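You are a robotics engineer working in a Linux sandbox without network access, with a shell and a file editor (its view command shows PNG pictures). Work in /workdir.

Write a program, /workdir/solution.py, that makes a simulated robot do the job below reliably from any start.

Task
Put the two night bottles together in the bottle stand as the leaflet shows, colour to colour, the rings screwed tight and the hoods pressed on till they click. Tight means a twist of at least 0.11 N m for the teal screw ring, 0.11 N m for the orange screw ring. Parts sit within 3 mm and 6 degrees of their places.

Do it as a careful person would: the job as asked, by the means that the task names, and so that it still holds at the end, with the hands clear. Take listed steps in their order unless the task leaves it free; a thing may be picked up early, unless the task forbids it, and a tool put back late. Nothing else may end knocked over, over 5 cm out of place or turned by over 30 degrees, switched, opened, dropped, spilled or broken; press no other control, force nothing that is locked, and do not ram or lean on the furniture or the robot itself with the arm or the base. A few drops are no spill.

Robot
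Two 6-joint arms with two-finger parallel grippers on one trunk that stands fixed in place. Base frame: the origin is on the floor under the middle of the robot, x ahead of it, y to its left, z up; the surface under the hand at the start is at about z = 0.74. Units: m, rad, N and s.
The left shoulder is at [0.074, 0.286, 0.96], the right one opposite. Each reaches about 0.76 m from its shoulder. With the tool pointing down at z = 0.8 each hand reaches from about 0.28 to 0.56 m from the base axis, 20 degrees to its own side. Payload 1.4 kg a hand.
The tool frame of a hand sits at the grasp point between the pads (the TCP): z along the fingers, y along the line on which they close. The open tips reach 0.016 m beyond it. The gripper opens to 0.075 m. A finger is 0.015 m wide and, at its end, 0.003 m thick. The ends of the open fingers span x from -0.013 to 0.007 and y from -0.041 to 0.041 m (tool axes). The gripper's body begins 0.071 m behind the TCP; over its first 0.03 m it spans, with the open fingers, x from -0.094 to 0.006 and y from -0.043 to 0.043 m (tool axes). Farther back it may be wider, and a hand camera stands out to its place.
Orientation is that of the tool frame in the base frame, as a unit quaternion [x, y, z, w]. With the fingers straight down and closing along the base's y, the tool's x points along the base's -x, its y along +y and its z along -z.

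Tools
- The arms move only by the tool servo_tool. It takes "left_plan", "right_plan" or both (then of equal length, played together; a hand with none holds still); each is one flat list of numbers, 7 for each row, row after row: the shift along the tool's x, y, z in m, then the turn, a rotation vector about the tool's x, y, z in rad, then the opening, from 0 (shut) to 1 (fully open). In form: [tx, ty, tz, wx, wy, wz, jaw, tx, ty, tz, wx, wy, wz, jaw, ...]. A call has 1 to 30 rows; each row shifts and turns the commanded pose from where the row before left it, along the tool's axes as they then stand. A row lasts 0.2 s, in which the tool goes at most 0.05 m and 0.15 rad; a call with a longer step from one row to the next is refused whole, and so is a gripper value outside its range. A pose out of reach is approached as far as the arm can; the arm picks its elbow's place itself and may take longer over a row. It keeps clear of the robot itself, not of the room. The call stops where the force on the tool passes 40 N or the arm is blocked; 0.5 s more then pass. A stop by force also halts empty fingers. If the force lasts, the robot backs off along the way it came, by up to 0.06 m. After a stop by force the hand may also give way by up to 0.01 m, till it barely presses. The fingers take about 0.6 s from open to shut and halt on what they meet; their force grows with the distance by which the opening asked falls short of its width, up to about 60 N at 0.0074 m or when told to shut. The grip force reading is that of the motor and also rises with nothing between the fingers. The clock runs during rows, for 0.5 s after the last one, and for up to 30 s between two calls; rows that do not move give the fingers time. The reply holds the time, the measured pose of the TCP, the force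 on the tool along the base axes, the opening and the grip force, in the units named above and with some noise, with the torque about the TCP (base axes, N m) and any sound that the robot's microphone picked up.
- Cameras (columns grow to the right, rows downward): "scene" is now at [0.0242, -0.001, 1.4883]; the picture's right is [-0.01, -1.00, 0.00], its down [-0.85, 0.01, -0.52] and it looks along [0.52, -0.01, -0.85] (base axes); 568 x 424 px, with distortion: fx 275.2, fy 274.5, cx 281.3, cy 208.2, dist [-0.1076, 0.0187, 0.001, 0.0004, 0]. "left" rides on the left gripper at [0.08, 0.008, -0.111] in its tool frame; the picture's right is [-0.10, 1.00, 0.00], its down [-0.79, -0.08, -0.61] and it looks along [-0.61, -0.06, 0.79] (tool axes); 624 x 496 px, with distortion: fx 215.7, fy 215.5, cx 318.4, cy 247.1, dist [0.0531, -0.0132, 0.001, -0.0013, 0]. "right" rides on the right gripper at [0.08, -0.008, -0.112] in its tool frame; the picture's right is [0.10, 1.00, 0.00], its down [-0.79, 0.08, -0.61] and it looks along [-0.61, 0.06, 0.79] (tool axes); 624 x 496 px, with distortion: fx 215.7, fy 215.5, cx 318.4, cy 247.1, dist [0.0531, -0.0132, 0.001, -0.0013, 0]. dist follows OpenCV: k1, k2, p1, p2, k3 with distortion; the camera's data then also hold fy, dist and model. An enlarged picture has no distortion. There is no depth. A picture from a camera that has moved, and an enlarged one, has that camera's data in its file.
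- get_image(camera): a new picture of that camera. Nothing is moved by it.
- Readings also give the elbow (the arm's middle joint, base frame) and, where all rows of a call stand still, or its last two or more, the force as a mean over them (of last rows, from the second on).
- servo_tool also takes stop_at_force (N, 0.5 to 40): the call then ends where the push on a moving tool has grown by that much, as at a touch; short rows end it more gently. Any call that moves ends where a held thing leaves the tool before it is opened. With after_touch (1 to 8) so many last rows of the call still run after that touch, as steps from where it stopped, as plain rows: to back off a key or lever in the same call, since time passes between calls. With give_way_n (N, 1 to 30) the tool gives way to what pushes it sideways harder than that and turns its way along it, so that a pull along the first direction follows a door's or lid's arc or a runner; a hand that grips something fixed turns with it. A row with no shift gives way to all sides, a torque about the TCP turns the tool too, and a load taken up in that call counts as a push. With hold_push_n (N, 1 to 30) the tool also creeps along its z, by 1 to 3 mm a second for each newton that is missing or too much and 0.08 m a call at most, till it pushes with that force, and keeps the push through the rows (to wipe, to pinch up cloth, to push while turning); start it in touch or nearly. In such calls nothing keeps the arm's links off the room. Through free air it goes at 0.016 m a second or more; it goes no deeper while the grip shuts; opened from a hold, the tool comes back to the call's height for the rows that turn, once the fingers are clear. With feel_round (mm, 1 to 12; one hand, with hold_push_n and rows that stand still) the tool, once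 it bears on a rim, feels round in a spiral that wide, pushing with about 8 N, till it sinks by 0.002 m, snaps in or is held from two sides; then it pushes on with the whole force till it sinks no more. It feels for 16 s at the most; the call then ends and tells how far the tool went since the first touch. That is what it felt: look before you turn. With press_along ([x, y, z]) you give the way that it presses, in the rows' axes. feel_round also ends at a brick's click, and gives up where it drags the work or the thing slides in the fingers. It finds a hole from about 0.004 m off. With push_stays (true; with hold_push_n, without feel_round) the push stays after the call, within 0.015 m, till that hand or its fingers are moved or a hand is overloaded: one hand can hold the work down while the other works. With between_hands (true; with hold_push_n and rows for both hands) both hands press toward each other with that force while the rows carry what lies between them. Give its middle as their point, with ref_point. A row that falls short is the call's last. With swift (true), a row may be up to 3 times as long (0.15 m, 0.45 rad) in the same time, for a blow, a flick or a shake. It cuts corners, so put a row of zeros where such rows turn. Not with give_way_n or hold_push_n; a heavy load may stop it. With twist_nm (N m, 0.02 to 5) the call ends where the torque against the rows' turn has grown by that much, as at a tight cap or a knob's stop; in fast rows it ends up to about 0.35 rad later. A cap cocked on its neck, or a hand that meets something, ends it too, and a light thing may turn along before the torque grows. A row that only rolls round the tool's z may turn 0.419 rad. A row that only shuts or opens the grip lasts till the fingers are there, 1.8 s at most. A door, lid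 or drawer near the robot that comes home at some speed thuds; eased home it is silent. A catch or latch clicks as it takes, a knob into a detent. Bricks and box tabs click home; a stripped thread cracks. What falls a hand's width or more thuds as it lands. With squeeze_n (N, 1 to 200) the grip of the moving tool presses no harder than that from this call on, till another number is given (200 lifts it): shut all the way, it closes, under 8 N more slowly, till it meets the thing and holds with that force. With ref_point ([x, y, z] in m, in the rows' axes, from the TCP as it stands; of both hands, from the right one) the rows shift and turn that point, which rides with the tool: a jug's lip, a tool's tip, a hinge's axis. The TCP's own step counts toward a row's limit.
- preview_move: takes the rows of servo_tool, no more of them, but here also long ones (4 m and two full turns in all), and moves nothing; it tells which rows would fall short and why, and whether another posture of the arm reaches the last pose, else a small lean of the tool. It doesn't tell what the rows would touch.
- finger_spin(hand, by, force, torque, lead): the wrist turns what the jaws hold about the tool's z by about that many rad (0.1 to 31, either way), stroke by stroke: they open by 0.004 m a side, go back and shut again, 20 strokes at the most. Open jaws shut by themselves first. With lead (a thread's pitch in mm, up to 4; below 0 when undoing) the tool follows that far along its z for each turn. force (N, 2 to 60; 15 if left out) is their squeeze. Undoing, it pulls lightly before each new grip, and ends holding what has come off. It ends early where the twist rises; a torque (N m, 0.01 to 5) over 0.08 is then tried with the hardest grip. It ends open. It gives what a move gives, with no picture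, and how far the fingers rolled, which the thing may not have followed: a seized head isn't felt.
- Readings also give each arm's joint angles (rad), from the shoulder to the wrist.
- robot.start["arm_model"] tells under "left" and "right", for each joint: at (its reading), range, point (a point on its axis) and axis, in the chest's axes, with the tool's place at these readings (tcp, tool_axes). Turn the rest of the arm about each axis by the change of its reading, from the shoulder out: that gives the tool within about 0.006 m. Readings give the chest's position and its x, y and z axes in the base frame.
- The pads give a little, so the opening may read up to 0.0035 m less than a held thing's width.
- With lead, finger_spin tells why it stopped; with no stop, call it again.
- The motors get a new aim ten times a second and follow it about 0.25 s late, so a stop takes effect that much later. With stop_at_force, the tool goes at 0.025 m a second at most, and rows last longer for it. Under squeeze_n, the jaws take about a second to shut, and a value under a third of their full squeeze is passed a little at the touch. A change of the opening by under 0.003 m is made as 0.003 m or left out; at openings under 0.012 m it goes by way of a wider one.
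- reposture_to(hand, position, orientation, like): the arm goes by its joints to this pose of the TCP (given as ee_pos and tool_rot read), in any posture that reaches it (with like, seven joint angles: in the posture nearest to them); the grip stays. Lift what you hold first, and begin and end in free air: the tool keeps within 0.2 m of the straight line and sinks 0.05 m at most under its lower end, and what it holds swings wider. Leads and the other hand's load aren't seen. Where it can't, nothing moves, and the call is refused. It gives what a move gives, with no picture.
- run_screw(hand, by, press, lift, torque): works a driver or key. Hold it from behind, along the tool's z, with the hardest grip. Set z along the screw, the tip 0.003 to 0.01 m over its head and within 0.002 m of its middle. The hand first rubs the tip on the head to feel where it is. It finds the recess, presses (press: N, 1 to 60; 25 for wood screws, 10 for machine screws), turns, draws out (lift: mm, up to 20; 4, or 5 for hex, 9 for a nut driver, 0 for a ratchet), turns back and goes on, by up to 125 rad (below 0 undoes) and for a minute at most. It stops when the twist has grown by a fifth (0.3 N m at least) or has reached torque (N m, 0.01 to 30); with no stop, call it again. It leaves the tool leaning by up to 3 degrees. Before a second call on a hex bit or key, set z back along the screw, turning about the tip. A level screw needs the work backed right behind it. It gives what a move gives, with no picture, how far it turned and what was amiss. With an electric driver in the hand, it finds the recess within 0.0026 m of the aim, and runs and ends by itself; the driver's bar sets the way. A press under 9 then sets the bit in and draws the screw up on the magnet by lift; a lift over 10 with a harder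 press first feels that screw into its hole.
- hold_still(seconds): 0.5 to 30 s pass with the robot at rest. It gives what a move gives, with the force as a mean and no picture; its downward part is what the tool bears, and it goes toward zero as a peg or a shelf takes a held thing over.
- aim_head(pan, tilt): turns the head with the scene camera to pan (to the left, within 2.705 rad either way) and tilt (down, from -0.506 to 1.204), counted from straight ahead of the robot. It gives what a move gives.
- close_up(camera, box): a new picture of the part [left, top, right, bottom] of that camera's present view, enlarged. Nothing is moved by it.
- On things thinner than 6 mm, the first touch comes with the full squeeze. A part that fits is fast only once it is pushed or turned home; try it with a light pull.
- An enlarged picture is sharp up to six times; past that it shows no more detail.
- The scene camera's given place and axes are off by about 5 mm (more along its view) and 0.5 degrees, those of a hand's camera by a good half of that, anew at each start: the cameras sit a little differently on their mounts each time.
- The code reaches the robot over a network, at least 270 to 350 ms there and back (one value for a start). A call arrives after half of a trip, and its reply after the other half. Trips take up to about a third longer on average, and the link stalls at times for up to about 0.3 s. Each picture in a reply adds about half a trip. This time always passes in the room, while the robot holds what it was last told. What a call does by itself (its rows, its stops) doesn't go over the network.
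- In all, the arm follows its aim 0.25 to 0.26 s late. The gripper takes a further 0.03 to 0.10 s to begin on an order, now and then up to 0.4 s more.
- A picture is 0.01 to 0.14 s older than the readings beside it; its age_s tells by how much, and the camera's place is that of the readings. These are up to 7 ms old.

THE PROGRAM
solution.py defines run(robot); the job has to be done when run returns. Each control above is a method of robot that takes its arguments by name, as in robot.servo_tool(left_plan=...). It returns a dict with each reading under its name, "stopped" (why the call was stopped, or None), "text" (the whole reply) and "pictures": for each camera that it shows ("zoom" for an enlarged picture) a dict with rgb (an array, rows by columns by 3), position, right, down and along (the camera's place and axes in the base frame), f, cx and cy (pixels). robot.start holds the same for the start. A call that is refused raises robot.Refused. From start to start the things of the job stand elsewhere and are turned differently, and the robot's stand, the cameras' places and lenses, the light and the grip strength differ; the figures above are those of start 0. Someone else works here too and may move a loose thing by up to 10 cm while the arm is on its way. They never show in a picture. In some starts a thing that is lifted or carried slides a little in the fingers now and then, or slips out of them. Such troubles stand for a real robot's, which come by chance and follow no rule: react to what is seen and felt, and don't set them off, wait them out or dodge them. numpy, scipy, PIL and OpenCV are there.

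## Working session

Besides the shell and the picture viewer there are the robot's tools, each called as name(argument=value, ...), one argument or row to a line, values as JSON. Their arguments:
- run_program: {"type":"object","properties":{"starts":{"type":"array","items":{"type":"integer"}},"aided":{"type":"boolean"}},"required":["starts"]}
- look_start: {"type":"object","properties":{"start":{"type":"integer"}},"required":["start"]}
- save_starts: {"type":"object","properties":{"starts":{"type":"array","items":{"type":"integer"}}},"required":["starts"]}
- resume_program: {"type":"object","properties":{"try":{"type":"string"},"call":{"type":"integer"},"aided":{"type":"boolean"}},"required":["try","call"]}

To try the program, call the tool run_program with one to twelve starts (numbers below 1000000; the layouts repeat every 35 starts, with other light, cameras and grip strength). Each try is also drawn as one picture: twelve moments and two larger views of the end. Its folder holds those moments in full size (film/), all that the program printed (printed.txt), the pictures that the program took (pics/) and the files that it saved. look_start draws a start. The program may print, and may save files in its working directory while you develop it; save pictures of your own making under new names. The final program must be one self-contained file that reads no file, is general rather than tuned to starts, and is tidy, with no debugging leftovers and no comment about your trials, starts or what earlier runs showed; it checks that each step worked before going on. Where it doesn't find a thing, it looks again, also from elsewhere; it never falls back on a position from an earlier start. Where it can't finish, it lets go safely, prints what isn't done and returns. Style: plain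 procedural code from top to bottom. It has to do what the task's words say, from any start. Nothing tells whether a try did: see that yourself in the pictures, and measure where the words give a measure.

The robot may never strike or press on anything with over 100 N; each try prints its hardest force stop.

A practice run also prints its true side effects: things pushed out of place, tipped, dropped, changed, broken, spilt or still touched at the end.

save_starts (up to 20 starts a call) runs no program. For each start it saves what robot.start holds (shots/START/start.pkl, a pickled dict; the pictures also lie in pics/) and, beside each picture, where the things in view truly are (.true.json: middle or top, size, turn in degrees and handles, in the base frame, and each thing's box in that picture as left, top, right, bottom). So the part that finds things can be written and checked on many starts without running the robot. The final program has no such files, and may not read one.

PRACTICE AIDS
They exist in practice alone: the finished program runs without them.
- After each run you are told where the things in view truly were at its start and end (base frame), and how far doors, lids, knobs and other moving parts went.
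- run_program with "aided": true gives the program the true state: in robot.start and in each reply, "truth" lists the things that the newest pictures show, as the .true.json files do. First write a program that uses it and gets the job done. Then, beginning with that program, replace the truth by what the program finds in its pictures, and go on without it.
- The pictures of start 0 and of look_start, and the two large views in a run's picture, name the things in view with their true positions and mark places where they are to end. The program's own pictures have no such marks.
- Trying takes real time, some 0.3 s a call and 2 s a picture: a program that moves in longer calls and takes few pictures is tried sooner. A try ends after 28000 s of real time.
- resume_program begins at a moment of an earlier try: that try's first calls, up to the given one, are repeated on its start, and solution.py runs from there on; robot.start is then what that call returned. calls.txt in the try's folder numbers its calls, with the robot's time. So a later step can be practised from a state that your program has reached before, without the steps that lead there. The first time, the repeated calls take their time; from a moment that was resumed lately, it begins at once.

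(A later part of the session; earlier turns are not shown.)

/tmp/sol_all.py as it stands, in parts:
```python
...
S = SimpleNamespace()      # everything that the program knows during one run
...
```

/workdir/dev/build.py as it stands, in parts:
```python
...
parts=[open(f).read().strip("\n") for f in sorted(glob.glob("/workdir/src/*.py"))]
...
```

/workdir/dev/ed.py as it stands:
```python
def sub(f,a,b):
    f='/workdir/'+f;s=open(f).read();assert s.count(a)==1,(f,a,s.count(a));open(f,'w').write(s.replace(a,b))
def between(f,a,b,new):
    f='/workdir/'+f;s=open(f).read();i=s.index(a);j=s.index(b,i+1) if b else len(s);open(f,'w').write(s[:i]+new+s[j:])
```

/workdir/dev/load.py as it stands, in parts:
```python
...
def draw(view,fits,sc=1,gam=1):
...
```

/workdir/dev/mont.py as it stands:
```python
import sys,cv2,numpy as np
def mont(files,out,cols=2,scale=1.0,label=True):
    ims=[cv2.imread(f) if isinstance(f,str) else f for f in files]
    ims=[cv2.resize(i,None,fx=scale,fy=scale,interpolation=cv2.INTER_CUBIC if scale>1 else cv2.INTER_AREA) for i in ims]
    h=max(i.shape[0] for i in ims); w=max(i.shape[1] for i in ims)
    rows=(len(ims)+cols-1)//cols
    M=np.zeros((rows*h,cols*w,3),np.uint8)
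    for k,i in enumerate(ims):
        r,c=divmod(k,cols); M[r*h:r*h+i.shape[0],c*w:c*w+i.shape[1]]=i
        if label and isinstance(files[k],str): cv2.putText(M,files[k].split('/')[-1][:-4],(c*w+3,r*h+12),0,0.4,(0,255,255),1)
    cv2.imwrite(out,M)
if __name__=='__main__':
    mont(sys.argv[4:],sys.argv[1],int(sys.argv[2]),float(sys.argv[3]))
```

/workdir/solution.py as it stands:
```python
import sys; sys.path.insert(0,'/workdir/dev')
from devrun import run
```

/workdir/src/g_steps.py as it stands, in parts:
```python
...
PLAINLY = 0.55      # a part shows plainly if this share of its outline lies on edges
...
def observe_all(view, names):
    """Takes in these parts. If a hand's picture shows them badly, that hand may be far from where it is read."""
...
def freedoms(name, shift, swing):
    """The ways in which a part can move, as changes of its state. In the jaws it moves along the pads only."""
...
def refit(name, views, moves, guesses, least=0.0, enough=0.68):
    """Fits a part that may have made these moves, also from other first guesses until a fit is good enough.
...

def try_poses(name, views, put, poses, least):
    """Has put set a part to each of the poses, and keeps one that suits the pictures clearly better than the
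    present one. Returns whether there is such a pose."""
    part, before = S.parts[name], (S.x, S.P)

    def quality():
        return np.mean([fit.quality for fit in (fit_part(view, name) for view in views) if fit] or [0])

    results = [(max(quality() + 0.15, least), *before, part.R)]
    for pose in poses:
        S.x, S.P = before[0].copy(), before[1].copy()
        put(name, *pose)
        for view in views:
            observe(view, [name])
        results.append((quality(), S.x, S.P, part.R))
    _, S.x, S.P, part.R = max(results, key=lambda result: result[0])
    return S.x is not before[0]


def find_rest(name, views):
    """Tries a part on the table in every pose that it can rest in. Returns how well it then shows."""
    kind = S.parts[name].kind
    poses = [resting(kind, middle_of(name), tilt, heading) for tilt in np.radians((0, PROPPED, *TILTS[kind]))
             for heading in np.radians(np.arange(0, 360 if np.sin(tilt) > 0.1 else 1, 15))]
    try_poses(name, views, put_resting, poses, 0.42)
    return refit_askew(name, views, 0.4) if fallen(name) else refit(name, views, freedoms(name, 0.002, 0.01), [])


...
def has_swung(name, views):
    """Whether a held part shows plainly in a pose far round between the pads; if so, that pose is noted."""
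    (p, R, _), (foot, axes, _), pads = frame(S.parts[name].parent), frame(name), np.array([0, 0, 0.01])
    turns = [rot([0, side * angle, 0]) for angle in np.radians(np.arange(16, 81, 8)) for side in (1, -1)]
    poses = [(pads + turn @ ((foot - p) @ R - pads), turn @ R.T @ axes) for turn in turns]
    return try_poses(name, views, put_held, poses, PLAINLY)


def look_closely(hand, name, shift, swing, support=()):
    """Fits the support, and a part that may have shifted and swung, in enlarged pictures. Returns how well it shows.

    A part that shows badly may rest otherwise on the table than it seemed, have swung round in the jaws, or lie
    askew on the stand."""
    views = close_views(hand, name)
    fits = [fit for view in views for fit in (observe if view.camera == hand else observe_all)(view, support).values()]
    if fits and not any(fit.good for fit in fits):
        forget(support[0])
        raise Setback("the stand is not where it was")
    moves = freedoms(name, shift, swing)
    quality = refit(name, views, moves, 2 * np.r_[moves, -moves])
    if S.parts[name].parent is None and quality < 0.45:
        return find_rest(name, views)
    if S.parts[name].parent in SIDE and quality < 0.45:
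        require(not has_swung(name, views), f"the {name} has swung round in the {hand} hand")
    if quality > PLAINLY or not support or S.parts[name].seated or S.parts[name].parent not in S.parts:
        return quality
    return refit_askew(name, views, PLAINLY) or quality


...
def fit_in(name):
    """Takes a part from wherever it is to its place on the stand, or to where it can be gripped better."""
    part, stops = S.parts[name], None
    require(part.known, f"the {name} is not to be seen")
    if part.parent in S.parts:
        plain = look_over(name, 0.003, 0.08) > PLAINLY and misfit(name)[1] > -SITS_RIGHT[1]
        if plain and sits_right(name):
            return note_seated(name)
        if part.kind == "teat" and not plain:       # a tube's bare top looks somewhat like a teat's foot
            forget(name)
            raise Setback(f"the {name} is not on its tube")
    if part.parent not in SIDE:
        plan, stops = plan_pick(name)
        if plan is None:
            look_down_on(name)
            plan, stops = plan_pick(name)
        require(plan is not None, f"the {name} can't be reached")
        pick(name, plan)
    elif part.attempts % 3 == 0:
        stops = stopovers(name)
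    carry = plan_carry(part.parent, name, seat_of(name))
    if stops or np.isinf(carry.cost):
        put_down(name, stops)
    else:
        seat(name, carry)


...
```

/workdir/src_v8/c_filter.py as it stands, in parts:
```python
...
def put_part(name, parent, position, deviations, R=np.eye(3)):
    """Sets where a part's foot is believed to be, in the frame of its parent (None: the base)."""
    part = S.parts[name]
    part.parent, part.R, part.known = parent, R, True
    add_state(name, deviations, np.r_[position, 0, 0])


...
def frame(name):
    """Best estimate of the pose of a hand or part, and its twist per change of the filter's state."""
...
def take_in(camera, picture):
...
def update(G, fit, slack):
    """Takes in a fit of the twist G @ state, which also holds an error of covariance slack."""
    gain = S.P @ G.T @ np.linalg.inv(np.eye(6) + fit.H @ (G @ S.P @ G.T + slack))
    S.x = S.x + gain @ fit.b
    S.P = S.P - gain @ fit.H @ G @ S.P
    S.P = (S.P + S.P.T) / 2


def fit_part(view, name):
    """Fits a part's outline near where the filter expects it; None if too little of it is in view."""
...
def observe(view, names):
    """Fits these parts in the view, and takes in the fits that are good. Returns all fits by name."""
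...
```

```bash
cd /workdir && cp dev/solution_v8.py solution.py && grep -n "pick" runs/055_start234/log.txt | head -20; n=$(grep -n "pick teal tube\|pick orange tube" runs/055_start234/log.txt | cut -d: -f1); for k in $n; do sed -n "$k,$((k+13))p" runs/055_start234/log.txt | cut -c1-230; echo; done; ls runs/055_start228/cal_* | wc -l
```

```text
26:#11 pick teal bottle left bottle lean 0 az 350 cost 0.8 open 75.0
58:#62 pick orange bottle right bottle lean 10 az 10 cost 0.6 open 75.0
92:#120 pick teal tube right tube lean 28 az 10 cost 1.5 open 56.0
124:#165 pick orange tube right tube lean 20 az 0 cost 0.8 open 56.0
160:#223 pick teal teat left teat lean 20 az 330 cost 0.9 open 56.0
192:#269 pick orange teat right teat lean 0 az 40 cost 0.6 open 56.0
224:#315 pick teal ring left ring lean 20 az 0 cost 1.0 open 72.3
329:#463 pick orange ring right ring lean 0 az 10 cost 0.6 open 72.3
411:#584 pick teal hood left hood lean 28 az 350 cost 1.3 open 75.0
452:#639 pick orange hood right hood lean 10 az 0 cost 0.7 open 75.0
#120 pick teal tube right tube lean 28 az 10 cost 1.5 open 56.0
#121  travel left [250.0, 500.0, 1000.0] miss [-0.6, 2.1, 1.6] F [-2.7, -2.6, -1.7] T [-0.03, -0.06, 0.05] o 0.0749/0.1
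#122  travel right [622.8, -237.1, 880.1] miss [1.1, 1.5, -3.9] F [-0.7, -0.3, 1.6] T [-0.01, 0.07, -0.08] o 0.0558/0.0
#123  check right ttub:0.77/1 tsle:0.51/0 osle:0.77/0 missing []
#124   appr 0 True miss [0.1, -1.6, 2.8] rot 0.4 F [0.7, -0.2, 0.8] T [-0.04, 0.08, -0.03] o 0.0558/0.1
#125  look 0.7394916493099575 teal tube ttub:0.74/0 x  [-0.0, -0.3] true [618, -249, 779] t0 est-true [9.5, 11.4, 0.7]
#128   appr 22.0 True miss [0.3, 0.3, 2.2] rot 0.3 F [1.9, 0.6, 1.2] T [-0.01, 0.07, -0.05] o 0.0558/0.0
#129  look 0.7201309392796996 teal tube ttub:0.72/0 x  [-0.0, -0.3] true [618, -249, 779] t0 est-true [9.6, 11.3, 0.7]
#132   appr 8.0 True miss [0.5, -0.1, 0.7] rot 0.2 F [-5.0, -0.1, 0.8] T [-0.01, 0.04, -0.03] o 0.0558/0.0
#133  look 0.7546670080648166 teal tube ttub:0.75/0 x  [-0.0, -0.3] true [618, -249, 779] t0 est-true [9.7, 11.3, 0.6]
#135   appr 0 True miss [-0.7, -0.6, -0.5] rot 0.3 F [1.6, 0.5, 1.4] T [-0.01, 0.03, -0.03] o 0.0558/0.1
#136   jaws 0 F [0.8, 0.2, 0.3] T [-0.02, 0.06, 0.0] o 0.0212/9.3
#137   rise F [-8.4, -0.7, -1.7] T [0.05, -0.06, 0.02] o 0.0212/9.5
#137 seat teal tube cost 0.7

#165 pick orange tube right tube lean 20 az 0 cost 0.8 open 56.0
#166  travel left [250.0, 500.0, 1000.0] miss [-1.1, 1.5, 2.1] F [-1.2, -0.8, -0.8] T [-0.02, -0.04, -0.03] o 0.0749/0.0
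#167  travel right [345.8, -306.6, 880.0] miss [1.7, -0.8, 0.3] F [0.4, 0.1, -0.3] T [-0.04, 0.01, 0.04] o 0.0562/0.0
#168  check right otub:0.66/2 orin:0.74/1 ohoo:0.57/0 ttea:0.74/1 obot:0.70/1 osoc:0.76/0 tbot:0.78/0 tsoc:0.80/1 tsle:0.73/0 osle:0.56/2 thoo:0.75/0 ttub:0.67/1 missing []
#170   appr 0 True miss [-0.2, 0.0, 0.4] rot 0.5 F [1.0, 0.6, 1.6] T [0.0, 0.05, -0.09] o 0.0562/0.1
#171  look 0.6716817948444384 orange tube otub:0.67/0 x  [-0.1, -0.1] true [337, -317, 779] t0 est-true [12.2, 9.4, 0.2]
#173   appr 22.0 True miss [0.2, -2.3, -0.4] rot 0.7 F [-0.5, -0.9, 1.9] T [0.02, 0.07, 0.01] o 0.0562/0.0
#174  look 0.6967750926941444 orange tube otub:0.70/0 x  [-0.1, -0.1] true [337, -317, 779] t0 est-true [12.1, 9.4, 0.2]
#177   appr 8.0 True miss [0.4, 0.5, -0.3] rot 0.3 F [-0.4, -0.0, 2.0] T [0.03, 0.04, 0.05] o 0.0562/0.1
#178  look 0.7388752178815511 orange tube otub:0.74/0 x  [-0.1, -0.1] true [337, -317, 779] t0 est-true [12.1, 9.2, 0.1]
#181   appr 0 True miss [0.0, 0.9, 0.2] rot 0.4 F [-1.0, 0.4, 1.9] T [0.0, 0.01, 0.05] o 0.0562/0.1
#182   jaws 0 F [0.8, 0.1, -0.2] T [0.04, 0.01, 0.03] o 0.0216/15.4
#183   rise F [0.4, -0.1, -2.1] T [0.02, -0.07, 0.02] o 0.0216/16.0
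#183 seat orange tube cost 0.4

76
```

```bash
cd /workdir && rm dev/CAL; sed -n 1,40p dev/refit1.py; grep -n " look \|seat \|pick " runs/055_start228/log.txt | head -14 | cut -c1-200
```

```text
from load import *
import load
def freedoms(name, shift, swing):
    part, foot = S.parts[name], S.x[S.block[name]][:3]
    if part.parent in SIDE:
        return np.array([[shift, 0, 0, 0, 0], [0, 0, shift, 0, 0], np.r_[np.cross([0, 1, 0], foot - [0, 0, 0.01]), 0, 1] * swing])
    a, b = part.R[:, :2].T * GRIPS[part.kind][0]
    return np.vstack([np.eye(3, 5) * shift, np.r_[b, 1, 0] * swing, np.r_[-a, 0, 1] * swing])
def refit(name, views, shift, swing, mode):
    block, moves, before, trials = S.block[name], freedoms(name, shift, swing), (S.x, S.P), []
    starts=[(1,0,0)] if mode==0 else [(0.2, 0, 0), (1, 0, 0.03)] + [(0.6, sign * move, 0.06) for move in moves for sign in (2, -2)]
    for spread, offset, handicap in starts:
        S.x, S.P = before[0].copy(), before[1].copy()
        S.x[block] += offset
        S.P[block, block] += spread ** 2 * moves.T @ moves
        for view in views[::-1]: observe(view, [name])
        fits = [fit for fit in (fit_part(view, name) for view in views) if fit]
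        trials.append((np.mean([f.quality-0.01*f.surprise for f in fits] or [0]) - handicap, S.x, S.P))
    i=int(np.argmax([t[0] for t in trials]))
    q,S.x,S.P=trials[i]
    return q,i
def loadcal(f):
    n,st,V,T=pickle.load(open(f,'rb'));S.__dict__.update(st);views=[]
    for v in V:
        v=SimpleNamespace(**v);rgb=v.rgb=v.rgb.astype(np.float32)
        red, green, blue = np.moveaxis(rgb / np.float32(0.8 * np.median(rgb[::4, ::4]) + 40), -1, 0)
        o = np.dstack([(red + green + blue) * 0.23, (red - green) * 1.3, (red + green) / 2 - blue])
        v.gx=cv2.Sobel(o, cv2.CV_32F, 1, 0, scale=0.125);v.gy=cv2.Sobel(o, cv2.CV_32F, 0, 1, scale=0.125);views.append(v)
    return n,views,T
if __name__=='__main__':
  rng=np.random.default_rng(0);res={}
  for f in sorted(glob.glob('/workdir/runs/024_start[124]/cal_*.pkl')):
    n,views,T=loadcal(f)
    if S.parts[n].parent not in SIDE: continue
    x0,P0=S.x.copy(),S.P.copy();b=S.block[n];k=S.parts[n].kind
    for case,(sh,sw) in enumerate(((0,0),(.003,.08),(.006,.2))):
        d=rng.normal(size=3);d/=np.linalg.norm(d)/1.4;d=d@freedoms(n,sh,sw)
        for mode in(0,1):
            S.x,S.P=x0.copy(),P0.copy();S.x[b]+=d;t0=time.time()
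            q,i=refit(n,views,.003,.08,mode)
26:#11 pick teal bottle left bottle lean 28 az 340 cost 1.3 open 75.0
30:#16  look 0.7203261355300226 teal bottle tbot:0.72/0 x  [0.4, 0.7] true [595, 140, 790] t0 est-true [-4.0, 10.3, 1.1]
32:#19  look 0.7539912449217674 teal bottle tbot:0.75/0 x  [0.5, 0.8] true [595, 140, 790] t0 est-true [-4.0, 10.3, 0.8]
34:#23  look 0.7275541795665634 teal bottle tbot:0.73/0 x  [0.5, 0.8] true [595, 140, 790] t0 est-true [-4.0, 10.2, 0.8]
38:#27 seat teal bottle cost 0.5
44:#33  look 0.704439186813292 teal bottle tsoc:0.84/3 tbot:0.70/0 | tsoc:0.88/3 tbot:0.60/3 x [30.7, -0.0, 64.1] [-0.0, -0.5] true [424, 39, 904] t0 est-true [-0.9, 10.9, -0.0]
46:#42  look 0.7820404204277668 teal bottle tsoc:0.94/2 tbot:0.74/2 | tsoc:0.91/0 tbot:0.78/3 x [30.9, -0.1, 62.1] [-0.2, -1.2] true [426, 33, 837] t0 est-true [-0.8, 10.6, 0.3]
49:#53  look 0.8176919312668184 teal bottle tsoc:0.92/6 tbot:0.82/0 | tsoc:0.89/2 tbot:0.80/2 x [31.1, -0.0, 62.2] [-0.3, -1.1] true [427, 35, 802] t1 est-true [-0.5, 10.1, 0.8]
54:#58  look 0.7385693473413485 teal bottle tsoc:0.87/2 tbot:0.65/1 | tsoc:0.87/0 tbot:0.74/2 x [0.5, 1.3, 12.5] [0.2, 0.3] true [427, 35, 802] t0 est-true [-0.9, 9.6, 0.7]
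56:#58 pick orange bottle right bottle lean 20 az 20 cost 1.1 open 75.0
70:#70 pick orange bottle right bottle lean 43 az 330 cost 2.2 open 75.0
74:#75  look 0.5664665851432246 orange bottle obot:0.57/0 x  [0.1, 0.3] true [644, -197, 790] t0 est-true [-1.2, 14.4, 0.1]
76:#79  look 0.6014836637820143 orange bottle obot:0.60/0 x  [0.2, 0.3] true [644, -197, 790] t0 est-true [-1.2, 14.5, 0.1]
78:#84  look 0.6178859890993883 orange bottle obot:0.62/0 x  [0.2, 0.4] true [644, -197, 790] t0 est-true [-1.2, 14.5, 0.1]
```

```bash
cd /workdir/dev && cat > swing1.py <<'EOF'
from load import *
from mont import mont
def loadcal(f):
    n,st,V,T=pickle.load(open(f,'rb'));S.__dict__.update(st);views=[]
    for v in V:
        v=SimpleNamespace(**v);rgb=v.rgb=v.rgb.astype(np.float32)
        red, green, blue = np.moveaxis(rgb / np.float32(0.8 * np.median(rgb[::4, ::4]) + 40), -1, 0)
        o = np.dstack([(red + green + blue) * 0.23, (red - green) * 1.3, (red + green) / 2 - blue])
        v.gx=cv2.Sobel(o, cv2.CV_32F, 1, 0, scale=0.125);v.gy=cv2.Sobel(o, cv2.CV_32F, 0, 1, scale=0.125);views.append(v)
    return n,views,T
def ang(n):
    R=frame(S.parts[n].parent)[1];a=frame(n)[1][:,2]@R
    return np.degrees(np.arctan2(a[0],-a[2]))
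if __name__=='__main__':
    ims=[]
    for pair in ((50,51),(61,62),(76,77),(83,84),(104,105),(123,124)):
        n,views,T=loadcal('/workdir/runs/055_start228/cal_042.pkl');views=[]
        for k,c in zip(pair,('right','left')):
            f=f'/workdir/runs/054_start228/pics/{k:03d}_zoom.json';p=json.load(open(f));p['rgb']=cv2.imread(f[:-5]+'.png')[...,::-1].copy()
            views.append(take_in(c,p))
        for v in views: observe_all(v,['teal socket'])
        a0=ang(n);m=freedoms(n,.002,.07);t=time.time()
        q=refit(n,views,m,2*np.r_[m,-m]);a1=ang(n);t1=time.time()
        sw=has_swung(n,views) if q<.45 else None
        F=[fit_part(v,n) for v in views]
        print(pair,'q %.2f'%q,'angle %.1f %.1f %.1f'%(a0,a1,ang(n)),sw,['%.2f'%f.quality for f in F if f],'t %.1f %.1f'%(t1-t,time.time()-t1))
        ims+=[draw(v,{n:f} if f else {}) for v,f in zip(views,F)]
    mont(ims,'/tmp/sw.png',4,0.6)
EOF
python swing1.py
```

```text
(50, 51) q 0.78 angle -27.0 -27.1 -27.1 None ['0.75', '0.78'] t 0.3 0.1
(61, 62) q 0.39 angle -27.0 -35.6 -0.1 True ['0.78', '0.83'] t 1.3 2.9
(76, 77) q 0.00 angle -27.0 -27.0 0.1 True ['0.74', '0.83'] t 1.0 2.4
(83, 84) q 0.00 angle -27.0 -27.0 0.0 True ['0.74', '0.79'] t 1.0 2.4
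(104, 105) q 0.00 angle -27.0 -27.0 -0.0 True ['0.76', '0.84'] t 1.0 2.5
(123, 124) q 0.00 angle -27.0 -27.0 0.8 True ['0.68', '0.74'] t 1.0 2.4
```

```bash
cd /workdir/dev && cat > swing2.py <<'EOF'
from swing1 import *
rng=np.random.default_rng(int(sys.argv[2]))
for f in sorted(glob.glob(f'/workdir/runs/{sys.argv[1]}/cal_*.pkl')):
    n,views,T=loadcal(f)
    if S.parts[n].parent not in SIDE: continue
    x0,P0,R0=S.x.copy(),S.P.copy(),S.parts[n].R;a0=ang(n);f0=frame(n)[0]
    q0=np.mean([x.quality for x in (fit_part(v,n) for v in views) if x] or [0])
    fp=has_swung(n,views);line=f'{f[-7:-4]} {n:14s} v{len(views)} q0 {q0:.2f} fp {fp}'
    for k in range(2):
        S.x,S.P,S.parts[n].R=x0.copy(),P0.copy(),R0
        d=np.radians(rng.uniform(12,50))*rng.choice([-1,1])
        (p,R,_),(foot,axes,_),pads=frame(S.parts[n].parent),frame(n),np.array([0,0,.01])+rng.normal(size=3)*[.003,0,.003];t=rot([0,d,0])
        put_part(n,S.parts[n].parent,pads+t@((foot-p)@R-pads),[.001,.0003,.001,.008,.02],t@R.T@axes)
        m=freedoms(n,.002,.07);q=refit(n,views,m,2*np.r_[m,-m]);e1=ang(n)-a0
        sw=has_swung(n,views) if q<.55 else None
        line+=f' | d {np.degrees(d):4.0f} q {q:.2f} err {e1:4.0f} sw {str(sw):5s} err {ang(n)-a0:4.0f} {1000*np.linalg.norm(frame(n)[0]-f0):4.1f}'
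    print(line,flush=True)
EOF
(python swing2.py 055_start228 1 > /tmp/s1.txt &  python swing2.py 055_start234 2 > /tmp/s2.txt; wait); cat /tmp/s1.txt /tmp/s2.txt
```

```text
033 teal bottle    v2 q0 0.65 fp False | d   31 q 0.00 err  -31 sw True  err    0  0.2 | d   28 q 0.00 err  -28 sw True  err   -0  0.3
042 teal bottle    v2 q0 0.76 fp False | d   13 q 0.78 err   -0 sw None  err   -0  0.5 | d   24 q 0.00 err  -24 sw True  err    0  0.2
053 teal bottle    v2 q0 0.81 fp False | d   20 q 0.00 err  -20 sw True  err    1  1.2 | d  -49 q 0.00 err   49 sw True  err   -4  4.1
100 orange bottle  v2 q0 0.60 fp False | d   23 q 0.00 err  -23 sw True  err    1  0.6 | d  -42 q 0.00 err   42 sw True  err   -1  1.7
108 orange bottle  v2 q0 0.66 fp False | d   32 q 0.00 err  -32 sw True  err    0  0.1 | d  -35 q 0.00 err   35 sw True  err   -1  1.2
120 orange bottle  v2 q0 0.68 fp False | d   31 q 0.00 err  -31 sw True  err    0  0.1 | d   42 q 0.00 err  -42 sw True  err   -0  0.2
148 teal tube      v2 q0 0.79 fp False | d  -15 q 0.90 err    0 sw None  err    0  0.3 | d   22 q 0.00 err  -22 sw True  err    0  0.2
158 teal tube      v2 q0 0.72 fp False | d   44 q 0.00 err  -44 sw True  err    0  0.1 | d  -49 q 0.00 err   49 sw True  err    0  0.2
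167 teal tube      v2 q0 0.70 fp False | d   28 q 0.43 err  -19 sw True  err    0  0.1 | d   43 q 0.00 err  -43 sw True  err   -0  0.3
194 orange tube    v2 q0 0.72 fp False | d   41 q 0.00 err  -41 sw True  err    0  0.5 | d  -18 q 0.68 err    1 sw None  err    1  1.7
204 orange tube    v2 q0 0.61 fp False | d   19 q 0.00 err  -19 sw True  err   -0  0.7 | d  -16 q 0.42 err   12 sw True  err   -1  1.4
213 orange tube    v2 q0 0.59 fp False | d  -37 q 0.00 err   37 sw True  err    2  2.4 | d  -25 q 0.43 err   14 sw True  err   -3  6.0
244 teal teat      v2 q0 0.73 fp False | d  -21 q 0.33 err   21 sw True  err   -1  1.2 | d  -39 q 0.00 err   39 sw True  err   -0  0.1
246 teal teat      v2 q0 0.72 fp False | d   37 q 0.00 err  -37 sw True  err   -2  1.4 | d  -26 q 0.00 err   26 sw True  err    0  0.1
256 teal teat      v2 q0 0.72 fp False | d  -20 q 0.45 err   19 sw True  err   -3  1.1 | d  -49 q 0.39 err   47 sw True  err   -2  1.3
288 orange teat    v2 q0 0.68 fp False | d  -35 q 0.35 err   34 sw True  err   -1  0.3 | d   31 q 0.31 err  -28 sw True  err   -2  0.4
291 orange teat    v2 q0 0.65 fp False | d   42 q 0.00 err  -42 sw True  err   -1  0.3 | d  -49 q 0.32 err   39 sw True  err   -1  0.4
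301 orange teat    v2 q0 0.56 fp False | d   17 q 0.32 err  -16 sw True  err    8  3.8 | d   44 q 0.32 err  -41 sw True  err    8  3.8
333 teal ring      v2 q0 0.74 fp False | d   38 q 0.00 err  -38 sw True  err    2  0.5 | d   20 q 0.47 err   -9 sw True  err    0  0.1
342 teal ring      v2 q0 0.70 fp False | d   36 q 0.00 err  -36 sw True  err   -2  0.3 | d  -31 q 0.00 err   31 sw True  err    1  0.3
350 teal ring      v2 q0 0.69 fp False | d   29 q 0.00 err  -29 sw True  err   -0  0.1 | d  -50 q 0.00 err   50 sw True  err   -0  0.2
445 orange ring    v2 q0 0.67 fp False | d   43 q 0.00 err  -43 sw True  err   -3  4.6 | d   29 q 0.00 err  -29 sw False err  -29  7.8
454 orange ring    v2 q0 0.74 fp False | d  -20 q 0.00 err   20 sw True  err    0  0.1 | d   45 q 0.00 err  -45 sw True  err    0  0.1
462 orange ring    v2 q0 0.72 fp False | d   42 q 0.00 err  -42 sw True  err   -0  0.3 | d  -41 q 0.00 err   41 sw True  err   -0  0.3
560 teal hood      v2 q0 0.74 fp False | d  -19 q 0.76 err    6 sw None  err    6  3.9 | d   18 q 0.43 err   -6 sw True  err    4  2.5
570 teal hood      v2 q0 0.67 fp False | d  -22 q 0.72 err    8 sw None  err    8  4.4 | d  -32 q 0.39 err   32 sw True  err   -0  0.3
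579 teal hood      v2 q0 0.68 fp False | d  -42 q 0.41 err   44 sw True  err   -1  1.0 | d   16 q 0.74 err   -3 sw None  err   -3  1.2
617 orange hood    v2 q0 0.69 fp False | d   22 q 0.36 err  -16 sw True  err   -1  0.1 | d  -37 q 0.43 err   37 sw True  err   -1  0.7
626 orange hood    v2 q0 0.69 fp False | d  -38 q 0.00 err   38 sw True  err   -0  0.2 | d  -20 q 0.39 err   20 sw True  err   -1  0.5
637 orange hood    v2 q0 0.67 fp False | d   24 q 0.38 err  -25 sw True  err    1  0.2 | d  -49 q 0.57 err   49 sw None  err   49 20.4
035 teal bottle    v2 q0 0.70 fp False | d  -22 q 0.79 err   23 sw None  err   23 24.8 | d  -40 q 0.68 err   37 sw None  err   37 41.8
041 teal bottle    v2 q0 0.75 fp False | d  -37 q 0.63 err   36 sw None  err   36 40.3 | d   28 q 0.39 err  -28 sw True  err   -0  0.2
058 teal bottle    v2 q0 0.71 fp False | d  -27 q 0.83 err   25 sw None  err   25 26.5 | d  -41 q 0.68 err   35 sw None  err   35 39.6
089 orange bottle  v2 q0 0.64 fp False | d   38 q 0.00 err  -38 sw True  err   -0  0.3 | d  -38 q 0.44 err   36 sw True  err   -0  0.2
098 orange bottle  v2 q0 0.61 fp False | d   32 q 0.00 err  -32 sw True  err    0  0.2 | d   35 q 0.00 err  -35 sw True  err    0  0.3
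115 orange bottle  v2 q0 0.66 fp False | d   25 q 0.36 err  -23 sw True  err    0  0.1 | d   39 q 0.00 err  -39 sw True  err    0  0.1
143 teal tube      v2 q0 0.78 fp False | d   27 q 0.00 err  -27 sw True  err    0  0.2 | d   19 q 0.00 err  -19 sw True  err    0  0.2
153 teal tube      v2 q0 0.70 fp False | d   13 q 0.88 err   -0 sw None  err   -0  0.2 | d   36 q 0.00 err  -36 sw True  err   -0  0.2
161 teal tube      v2 q0 0.76 fp False | d   34 q 0.00 err  -34 sw True  err   -0  0.2 | d   38 q 0.00 err  -38 sw True  err    0  0.3
189 orange tube    v2 q0 0.66 fp False | d  -47 q 0.00 err   47 sw True  err   -0  0.3 | d   43 q 0.00 err  -43 sw True  err   -1  0.7
202 orange tube    v2 q0 0.66 fp False | d  -24 q 0.00 err   24 sw True  err    0  0.1 | d  -12 q 0.91 err    0 sw None  err    0  0.2
219 orange tube    v2 q0 0.64 fp False | d  -23 q 0.00 err   23 sw True  err   -0  0.1 | d   14 q 0.50 err  -14 sw False err  -14 17.2
252 teal teat      v2 q0 0.70 fp False | d   14 q 0.88 err   -2 sw None  err   -2  0.2 | d  -45 q 0.00 err   45 sw True  err   -0  0.0
255 teal teat      v2 q0 0.66 fp False | d   35 q 0.34 err  -35 sw True  err   -4  1.1 | d  -29 q 0.34 err   19 sw True  err   -4  1.1
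265 teal teat      v2 q0 0.69 fp False | d  -42 q 0.37 err   42 sw True  err   -5  1.6 | d  -33 q 0.37 err   32 sw True  err   -0  0.1
298 orange teat    v2 q0 0.75 fp False | d   23 q 0.48 err  -12 sw True  err    1  0.3 | d  -20 q 0.51 err   16 sw True  err    0  0.1
301 orange teat    v2 q0 0.76 fp False | d  -16 q 0.82 err    2 sw None  err    2  0.3 | d   26 q 0.44 err  -11 sw True  err    1  0.2
311 orange teat    v2 q0 0.76 fp False | d   34 q 0.32 err  -24 sw True  err    0  0.2 | d   18 q 0.60 err   -6 sw None  err   -6  4.3
343 teal ring      v2 q0 0.70 fp False | d  -39 q 0.00 err   39 sw True  err   -0  0.0 | d   28 q 0.00 err  -28 sw True  err   -0  0.1
353 teal ring      v2 q0 0.74 fp False | d  -18 q 0.00 err   18 sw True  err    0  0.0 | d   40 q 0.00 err  -40 sw True  err    0  0.0
362 teal ring      v2 q0 0.76 fp False | d   14 q 0.81 err   -1 sw None  err   -1  0.4 | d   40 q 0.00 err  -40 sw True  err   -0  0.1
366 teal ring      v2 q0 0.73 fp False | d   21 q 0.00 err  -21 sw True  err   -0  0.1 | d  -23 q 0.00 err   23 sw True  err   -0  0.1
381 teal ring      v2 q0 0.77 fp False | d   30 q 0.00 err  -30 sw True  err   -1  1.1 | d  -42 q 0.00 err   42 sw True  err   -1  1.1
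491 orange ring    v2 q0 0.75 fp False | d  -25 q 0.58 err    4 sw None  err    4  1.9 | d   46 q 0.00 err  -46 sw True  err    0  0.2
500 orange ring    v2 q0 0.69 fp False | d  -28 q 0.00 err   28 sw True  err   -1  0.4 | d   21 q 0.65 err   -3 sw None  err   -3  0.9
514 orange ring    v2 q0 0.70 fp False | d  -14 q 0.70 err    2 sw None  err    2  1.3 | d  -14 q 0.73 err    0 sw None  err    0  0.3
612 teal hood      v2 q0 0.63 fp False | d   37 q 0.00 err  -37 sw True  err   -1  0.6 | d   48 q 0.00 err  -48 sw True  err   -1  0.6
620 teal hood      v2 q0 0.62 fp False | d   18 q 0.68 err   -3 sw None  err   -3  1.6 | d  -23 q 0.58 err    7 sw None  err    7  4.0
630 teal hood      v2 q0 0.61 fp False | d   14 q 0.67 err   -1 sw None  err   -1  0.3 | d  -19 q 0.52 err   20 sw True  err    0  0.0
670 orange hood    v2 q0 0.66 fp False | d  -26 q 0.44 err   17 sw True  err   -2  0.6 | d   42 q 0.00 err  -42 sw True  err    3  1.3
678 orange hood    v2 q0 0.61 fp False | d  -14 q 0.54 err    4 sw False err    4  2.2 | d   46 q 0.00 err  -46 sw True  err    1  0.3
688 orange hood    v2 q0 0.66 fp False | d  -28 q 0.50 err   29 sw True  err   -1  0.6 | d  -15 q 0.44 err    8 sw False err    8  3.4
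```

```bash
cd /workdir && cat > /tmp/e2.py <<'EOF'
import sys;sys.path.insert(0,'/workdir/dev')
from ed import *
between('src/g_steps.py','def try_poses(','def find_rest(','''def mean_quality(name, views):
    return np.mean([fit.quality for fit in (fit_part(view, name) for view in views) if fit] or [0])


def try_poses(name, views, put, poses, least):
    """Sets a part to each of the poses with put, and keeps one that suits the pictures clearly better than the
    present one. Returns whether there is such a pose."""
    part, before = S.parts[name], (S.x, S.P)
    results = [(max(mean_quality(name, views) + 0.15, least), *before, part.R)]
    for pose in poses:
        S.x, S.P = before[0].copy(), before[1].copy()
        put(name, *pose)
        for view in views:
            observe(view, [name])
        results.append((mean_quality(name, views), S.x, S.P, part.R))
    _, S.x, S.P, part.R = max(results, key=lambda result: result[0])
    return S.x is not before[0]


''')
sub('src/g_steps.py','''    if S.parts[name].parent in SIDE and quality < 0.45:
''','''    if S.parts[name].parent in SIDE and mean_quality(name, views) < 0.6:
''')
EOF
python /tmp/e2.py && cd dev && sed -i 's/sw=has_swung(n,views) if q<.55 else None/q=mean_quality(n,views);sw=has_swung(n,views) if q<.6 else None/' swing2.py && (python swing2.py 055_start228 1 > /tmp/s1.txt &  python swing2.py 055_start234 2 > /tmp/s2.txt; wait); python - <<'EOF'
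import re
rows=[l for f in('/tmp/s1.txt','/tmp/s2.txt') for l in open(f)]
n=0;bad=[]
for l in rows:
    h,*cs=l.split('|')
    if 'fp True' in h: print('FP',l)
    for c in cs:
        n+=1;e=abs(float(c.split('err')[2].split()[0]))
        if e>6: bad.append(h[:22]+c.strip())
print(n,len(bad));print('\n'.join(bad))
EOF
(python swing2.py 024_start1 1 > /tmp/s3.txt 2>&1 &  python swing2.py 024_start2 2 > /tmp/s4.txt 2>&1; wait); grep -c . /tmp/s3.txt /tmp/s4.txt; grep "fp True" /tmp/s3.txt /tmp/s4.txt; tail -3 /tmp/s3.txt
```

```text
124 7
301 orange teat    v2 d   17 q 0.32 err  -16 sw True  err    8  3.8
301 orange teat    v2 d   44 q 0.32 err  -41 sw True  err    8  3.8
445 orange ring    v2 d   29 q 0.22 err  -29 sw False err  -29  7.8
570 teal hood      v2 d  -22 q 0.61 err    8 sw None  err    8  4.4
219 orange tube    v2 d   14 q 0.40 err  -14 sw False err  -14 17.2
620 teal hood      v2 d  -23 q 0.52 err    7 sw False err    7  4.0
688 orange hood    v2 d  -15 q 0.42 err    8 sw False err    8  3.4
Still running in the background as job /tmp/bash_jobs.1000/e6e789b5503d (pid 19284).
```

```bash
cd /workdir; cat /tmp/bash_jobs.1000/e6e789b5503d/rc 2>/dev/null; tail -8 /tmp/bash_jobs.1000/e6e789b5503d/stdout; grep -c . /tmp/s3.txt /tmp/s4.txt; grep "fp True" /tmp/s3.txt /tmp/s4.txt; cmp solution.py dev/solution_v8.py && echo "solution is v8"; diff -r src src_v8 | head -120
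```

```text
124 7
301 orange teat    v2 d   17 q 0.32 err  -16 sw True  err    8  3.8
301 orange teat    v2 d   44 q 0.32 err  -41 sw True  err    8  3.8
445 orange ring    v2 d   29 q 0.22 err  -29 sw False err  -29  7.8
570 teal hood      v2 d  -22 q 0.61 err    8 sw None  err    8  4.4
219 orange tube    v2 d   14 q 0.40 err  -14 sw False err  -14 17.2
620 teal hood      v2 d  -23 q 0.52 err    7 sw False err    7  4.0
688 orange hood    v2 d  -15 q 0.42 err    8 sw False err    8  3.4
/tmp/s3.txt:29
/tmp/s4.txt:26
/tmp/s3.txt:257 teal teat      v1 q0 0.49 fp True | d  -20 q 0.33 err   19 sw True  err  -10  2.6 | d  -49 q 0.32 err   50 sw True  err  -11  1.4
/tmp/s3.txt:260 teal teat      v1 q0 0.57 fp True | d  -35 q 0.28 err   35 sw True  err   -7  3.3 | d   31 q 0.46 err  -14 sw True  err   -6  2.8
solution is v8
diff -r src/g_steps.py src_v8/g_steps.py
175,193d174
< def mean_quality(name, views):
<     return np.mean([fit.quality for fit in (fit_part(view, name) for view in views) if fit] or [0])
< 
< 
< def try_poses(name, views, put, poses, least):
<     """Sets a part to each of the poses with put, and keeps one that suits the pictures clearly better than the
<     present one. Returns whether there is such a pose."""
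<     part, before = S.parts[name], (S.x, S.P)
<     results = [(max(mean_quality(name, views) + 0.15, least), *before, part.R)]
<     for pose in poses:
<         S.x, S.P = before[0].copy(), before[1].copy()
<         put(name, *pose)
<         for view in views:
<             observe(view, [name])
<         results.append((mean_quality(name, views), S.x, S.P, part.R))
<     _, S.x, S.P, part.R = max(results, key=lambda result: result[0])
<     return S.x is not before[0]
< 
< 
195,199c176,191
<     """Tries a part on the table in every pose that it can rest in. Returns how well it then shows."""
<     kind = S.parts[name].kind
<     poses = [resting(kind, middle_of(name), tilt, heading) for tilt in np.radians((0, PROPPED, *TILTS[kind]))
<              for heading in np.radians(np.arange(0, 360 if np.sin(tilt) > 0.1 else 1, 15))]
<     try_poses(name, views, put_resting, poses, 0.42)
---
>     """Tries a part on the table in every pose that it can rest in, and takes one that suits the pictures clearly
>     better than the present one. Returns how well the part then shows."""
>     part, middle, before = S.parts[name], middle_of(name), (S.x, S.P)
> 
>     def quality():
>         return np.mean([fit.quality for fit in (fit_part(view, name) for view in views) if fit] or [0])
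> 
>     results = [(max(quality() + 0.15, 0.42), *before, part.R)]
>     for tilt in np.radians((0, PROPPED, *TILTS[part.kind])):
>         for heading in np.radians(np.arange(0, 360 if np.sin(tilt) > 0.1 else 1, 15)):
>             S.x, S.P = before[0].copy(), before[1].copy()
>             put_resting(name, *resting(part.kind, middle, tilt, heading))
>             for view in views:
>                 observe(view, [name])
>             results.append((quality(), S.x, S.P, part.R))
>     _, S.x, S.P, part.R = max(results, key=lambda result: result[0])
203,214d194
< def put_held(name, foot, axes):
<     put_part(name, S.parts[name].parent, foot, [0.004, 0.0003, 0.004, 0.008, 0.06], axes)
< 
< 
< def has_swung(name, views):
<     """Whether a held part shows plainly in a pose far round between the pads; if so, that pose is noted."""
<     (p, R, _), (foot, axes, _), pads = frame(S.parts[name].parent), frame(name), np.array([0, 0, 0.01])
<     turns = [rot([0, side * angle, 0]) for angle in np.radians(np.arange(16, 81, 8)) for side in (1, -1)]
<     poses = [(pads + turn @ ((foot - p) @ R - pads), turn @ R.T @ axes) for turn in turns]
<     return try_poses(name, views, put_held, poses, PLAINLY)
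< 
< 
218,219c198
<     A part that shows badly may rest otherwise on the table than it seemed, have swung round in the jaws, or lie
<     askew on the stand."""
---
>     A part that shows badly may rest otherwise on the table than it seemed, or lie askew on the stand."""
229,230d207
<     if S.parts[name].parent in SIDE and mean_quality(name, views) < 0.6:
<         require(not has_swung(name, views), f"the {name} has swung round in the {hand} hand")
```

```bash
cd /workdir && kill -- -$(cat /tmp/bash_jobs.1000/e6e789b5503d/pid) 2>/dev/null; cat > /tmp/e3.py <<'EOF'
import sys;sys.path.insert(0,'/workdir/dev')
from ed import *
sub('src/g_steps.py','''    """Sets a part to each of the poses with put, and keeps one that suits the pictures clearly better than the
    present one. Returns whether there is such a pose."""
''','''    """Sets a part to each pose with put, and keeps one that suits the pictures clearly better than the present one."""
''')
sub('src/g_steps.py','''    return S.x is not before[0]
''','')
between('src/g_steps.py','def has_swung(','def look_closely(','''def has_swung(name, views):
    """Tries a held part in poses all round the pads. Returns whether it is far from where it was thought to be."""
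    (p, R, _), (foot, axes, _), pads = frame(S.parts[name].parent), frame(name), np.array([0, 0, 0.01])
    turns = [rot([0, side * angle, 0]) for angle in np.radians(np.arange(12, 77, 8)) for side in (1, -1)]
    poses = [(pads + turn @ ((foot - p) @ R - pads), turn @ R.T @ axes) for turn in turns]
    try_poses(name, views, put_held, poses, PLAINLY)
    return frame(name)[1][:, 2] @ axes[:, 2] < 0.98


''')
EOF
python /tmp/e3.py && python dev/build.py && cd dev && timeout 200 python swing1.py && cd .. && python - <<'EOF'
import re,ast
t=open('/workdir/solution.py').read()
tree=ast.parse(t)
for n in tree.body:
    if isinstance(n,ast.FunctionDef) and len(re.findall(r'\b'+n.name+r'\b',t))<2: print('unused',n.name)
EOF
sed -n '/^def mean_quality/,/^def look_for/p' solution.py
```

```text
2028 120
(50, 51) q 0.78 angle -27.0 -27.1 -27.1 None ['0.75', '0.78'] t 0.3 0.1
(61, 62) q 0.39 angle -27.0 -35.6 0.2 True ['0.78', '0.83'] t 1.3 3.5
(76, 77) q 0.00 angle -27.0 -27.0 0.3 True ['0.75', '0.84'] t 1.3 3.4
(83, 84) q 0.00 angle -27.0 -27.0 0.3 True ['0.74', '0.78'] t 1.3 3.5
(104, 105) q 0.00 angle -27.0 -27.0 0.2 True ['0.76', '0.84'] t 1.4 3.3
(123, 124) q 0.00 angle -27.0 -27.0 1.8 True ['0.70', '0.73'] t 1.2 3.4
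def mean_quality(name, views):
    return np.mean([fit.quality for fit in (fit_part(view, name) for view in views) if fit] or [0])


def try_poses(name, views, put, poses, least):
    """Sets a part to each pose with put, and keeps one that suits the pictures clearly better than the present one."""
    part, before = S.parts[name], (S.x, S.P)
    results = [(max(mean_quality(name, views) + 0.15, least), *before, part.R)]
    for pose in poses:
        S.x, S.P = before[0].copy(), before[1].copy()
        put(name, *pose)
        for view in views:
            observe(view, [name])
        results.append((mean_quality(name, views), S.x, S.P, part.R))
    _, S.x, S.P, part.R = max(results, key=lambda result: result[0])


def find_rest(name, views):
    """Tries a part on the table in every pose that it can rest in. Returns how well it then shows."""
    kind = S.parts[name].kind
    poses = [resting(kind, middle_of(name), tilt, heading) for tilt in np.radians((0, PROPPED, *TILTS[kind]))
             for heading in np.radians(np.arange(0, 360 if np.sin(tilt) > 0.1 else 1, 15))]
    try_poses(name, views, put_resting, poses, 0.42)
    return refit_askew(name, views, 0.4) if fallen(name) else refit(name, views, freedoms(name, 0.002, 0.01), [])


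def put_held(name, foot, axes):
    put_part(name, S.parts[name].parent, foot, [0.004, 0.0003, 0.004, 0.008, 0.06], axes)


def has_swung(name, views):
    """Tries a held part in poses all round the pads. Returns whether it is far from where it was thought to be."""
    (p, R, _), (foot, axes, _), pads = frame(S.parts[name].parent), frame(name), np.array([0, 0, 0.01])
    turns = [rot([0, side * angle, 0]) for angle in np.radians(np.arange(12, 77, 8)) for side in (1, -1)]
    poses = [(pads + turn @ ((foot - p) @ R - pads), turn @ R.T @ axes) for turn in turns]
    try_poses(name, views, put_held, poses, PLAINLY)
    return frame(name)[1][:, 2] @ axes[:, 2] < 0.98


def look_closely(hand, name, shift, swing, support=()):
    """Fits the support, and a part that may have shifted and swung, in enlarged pictures. Returns how well it shows.

    A part that shows badly may rest otherwise on the table than it seemed, have swung round in the jaws, or lie
    askew on the stand."""
    views = close_views(hand, name)
    fits = [fit for view in views for fit in (observe if view.camera == hand else observe_all)(view, support).values()]
    if fits and not any(fit.good for fit in fits):
        forget(support[0])
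        raise Setback("the stand is not where it was")
    moves = freedoms(name, shift, swing)
    quality = refit(name, views, moves, 2 * np.r_[moves, -moves])
    if S.parts[name].parent is None and quality < 0.45:
        return find_rest(name, views)
    if S.parts[name].parent in SIDE and mean_quality(name, views) < 0.6:
        require(not has_swung(name, views), f"the {name} has swung round in the {hand} hand")
    if quality > PLAINLY or not support or S.parts[name].seated or S.parts[name].parent not in S.parts:
        return quality
    return refit_askew(name, views, PLAINLY) or quality


def look_for(hand, name, shift, swing, support=()):
```

```bash
cd /workdir && python - <<'EOF'
import sys;sys.path.insert(0,'/workdir/dev')
from ed import *
sub('src/g_steps.py',"    elif part.attempts % 3 == 0:\n","    elif part.grip != part.kind or part.attempts % 3 == 0:\n")
EOF
python dev/build.py && cp solution.py dev/solution_v9.py && rm -rf src_v9 && cp -r src src_v9 && ls dev/INJECT dev/CAL 2>&1; pgrep -fa swing2
```

```text
2028 120
ls: cannot access 'dev/INJECT': No such file or directory
ls: cannot access 'dev/CAL': No such file or directory
```

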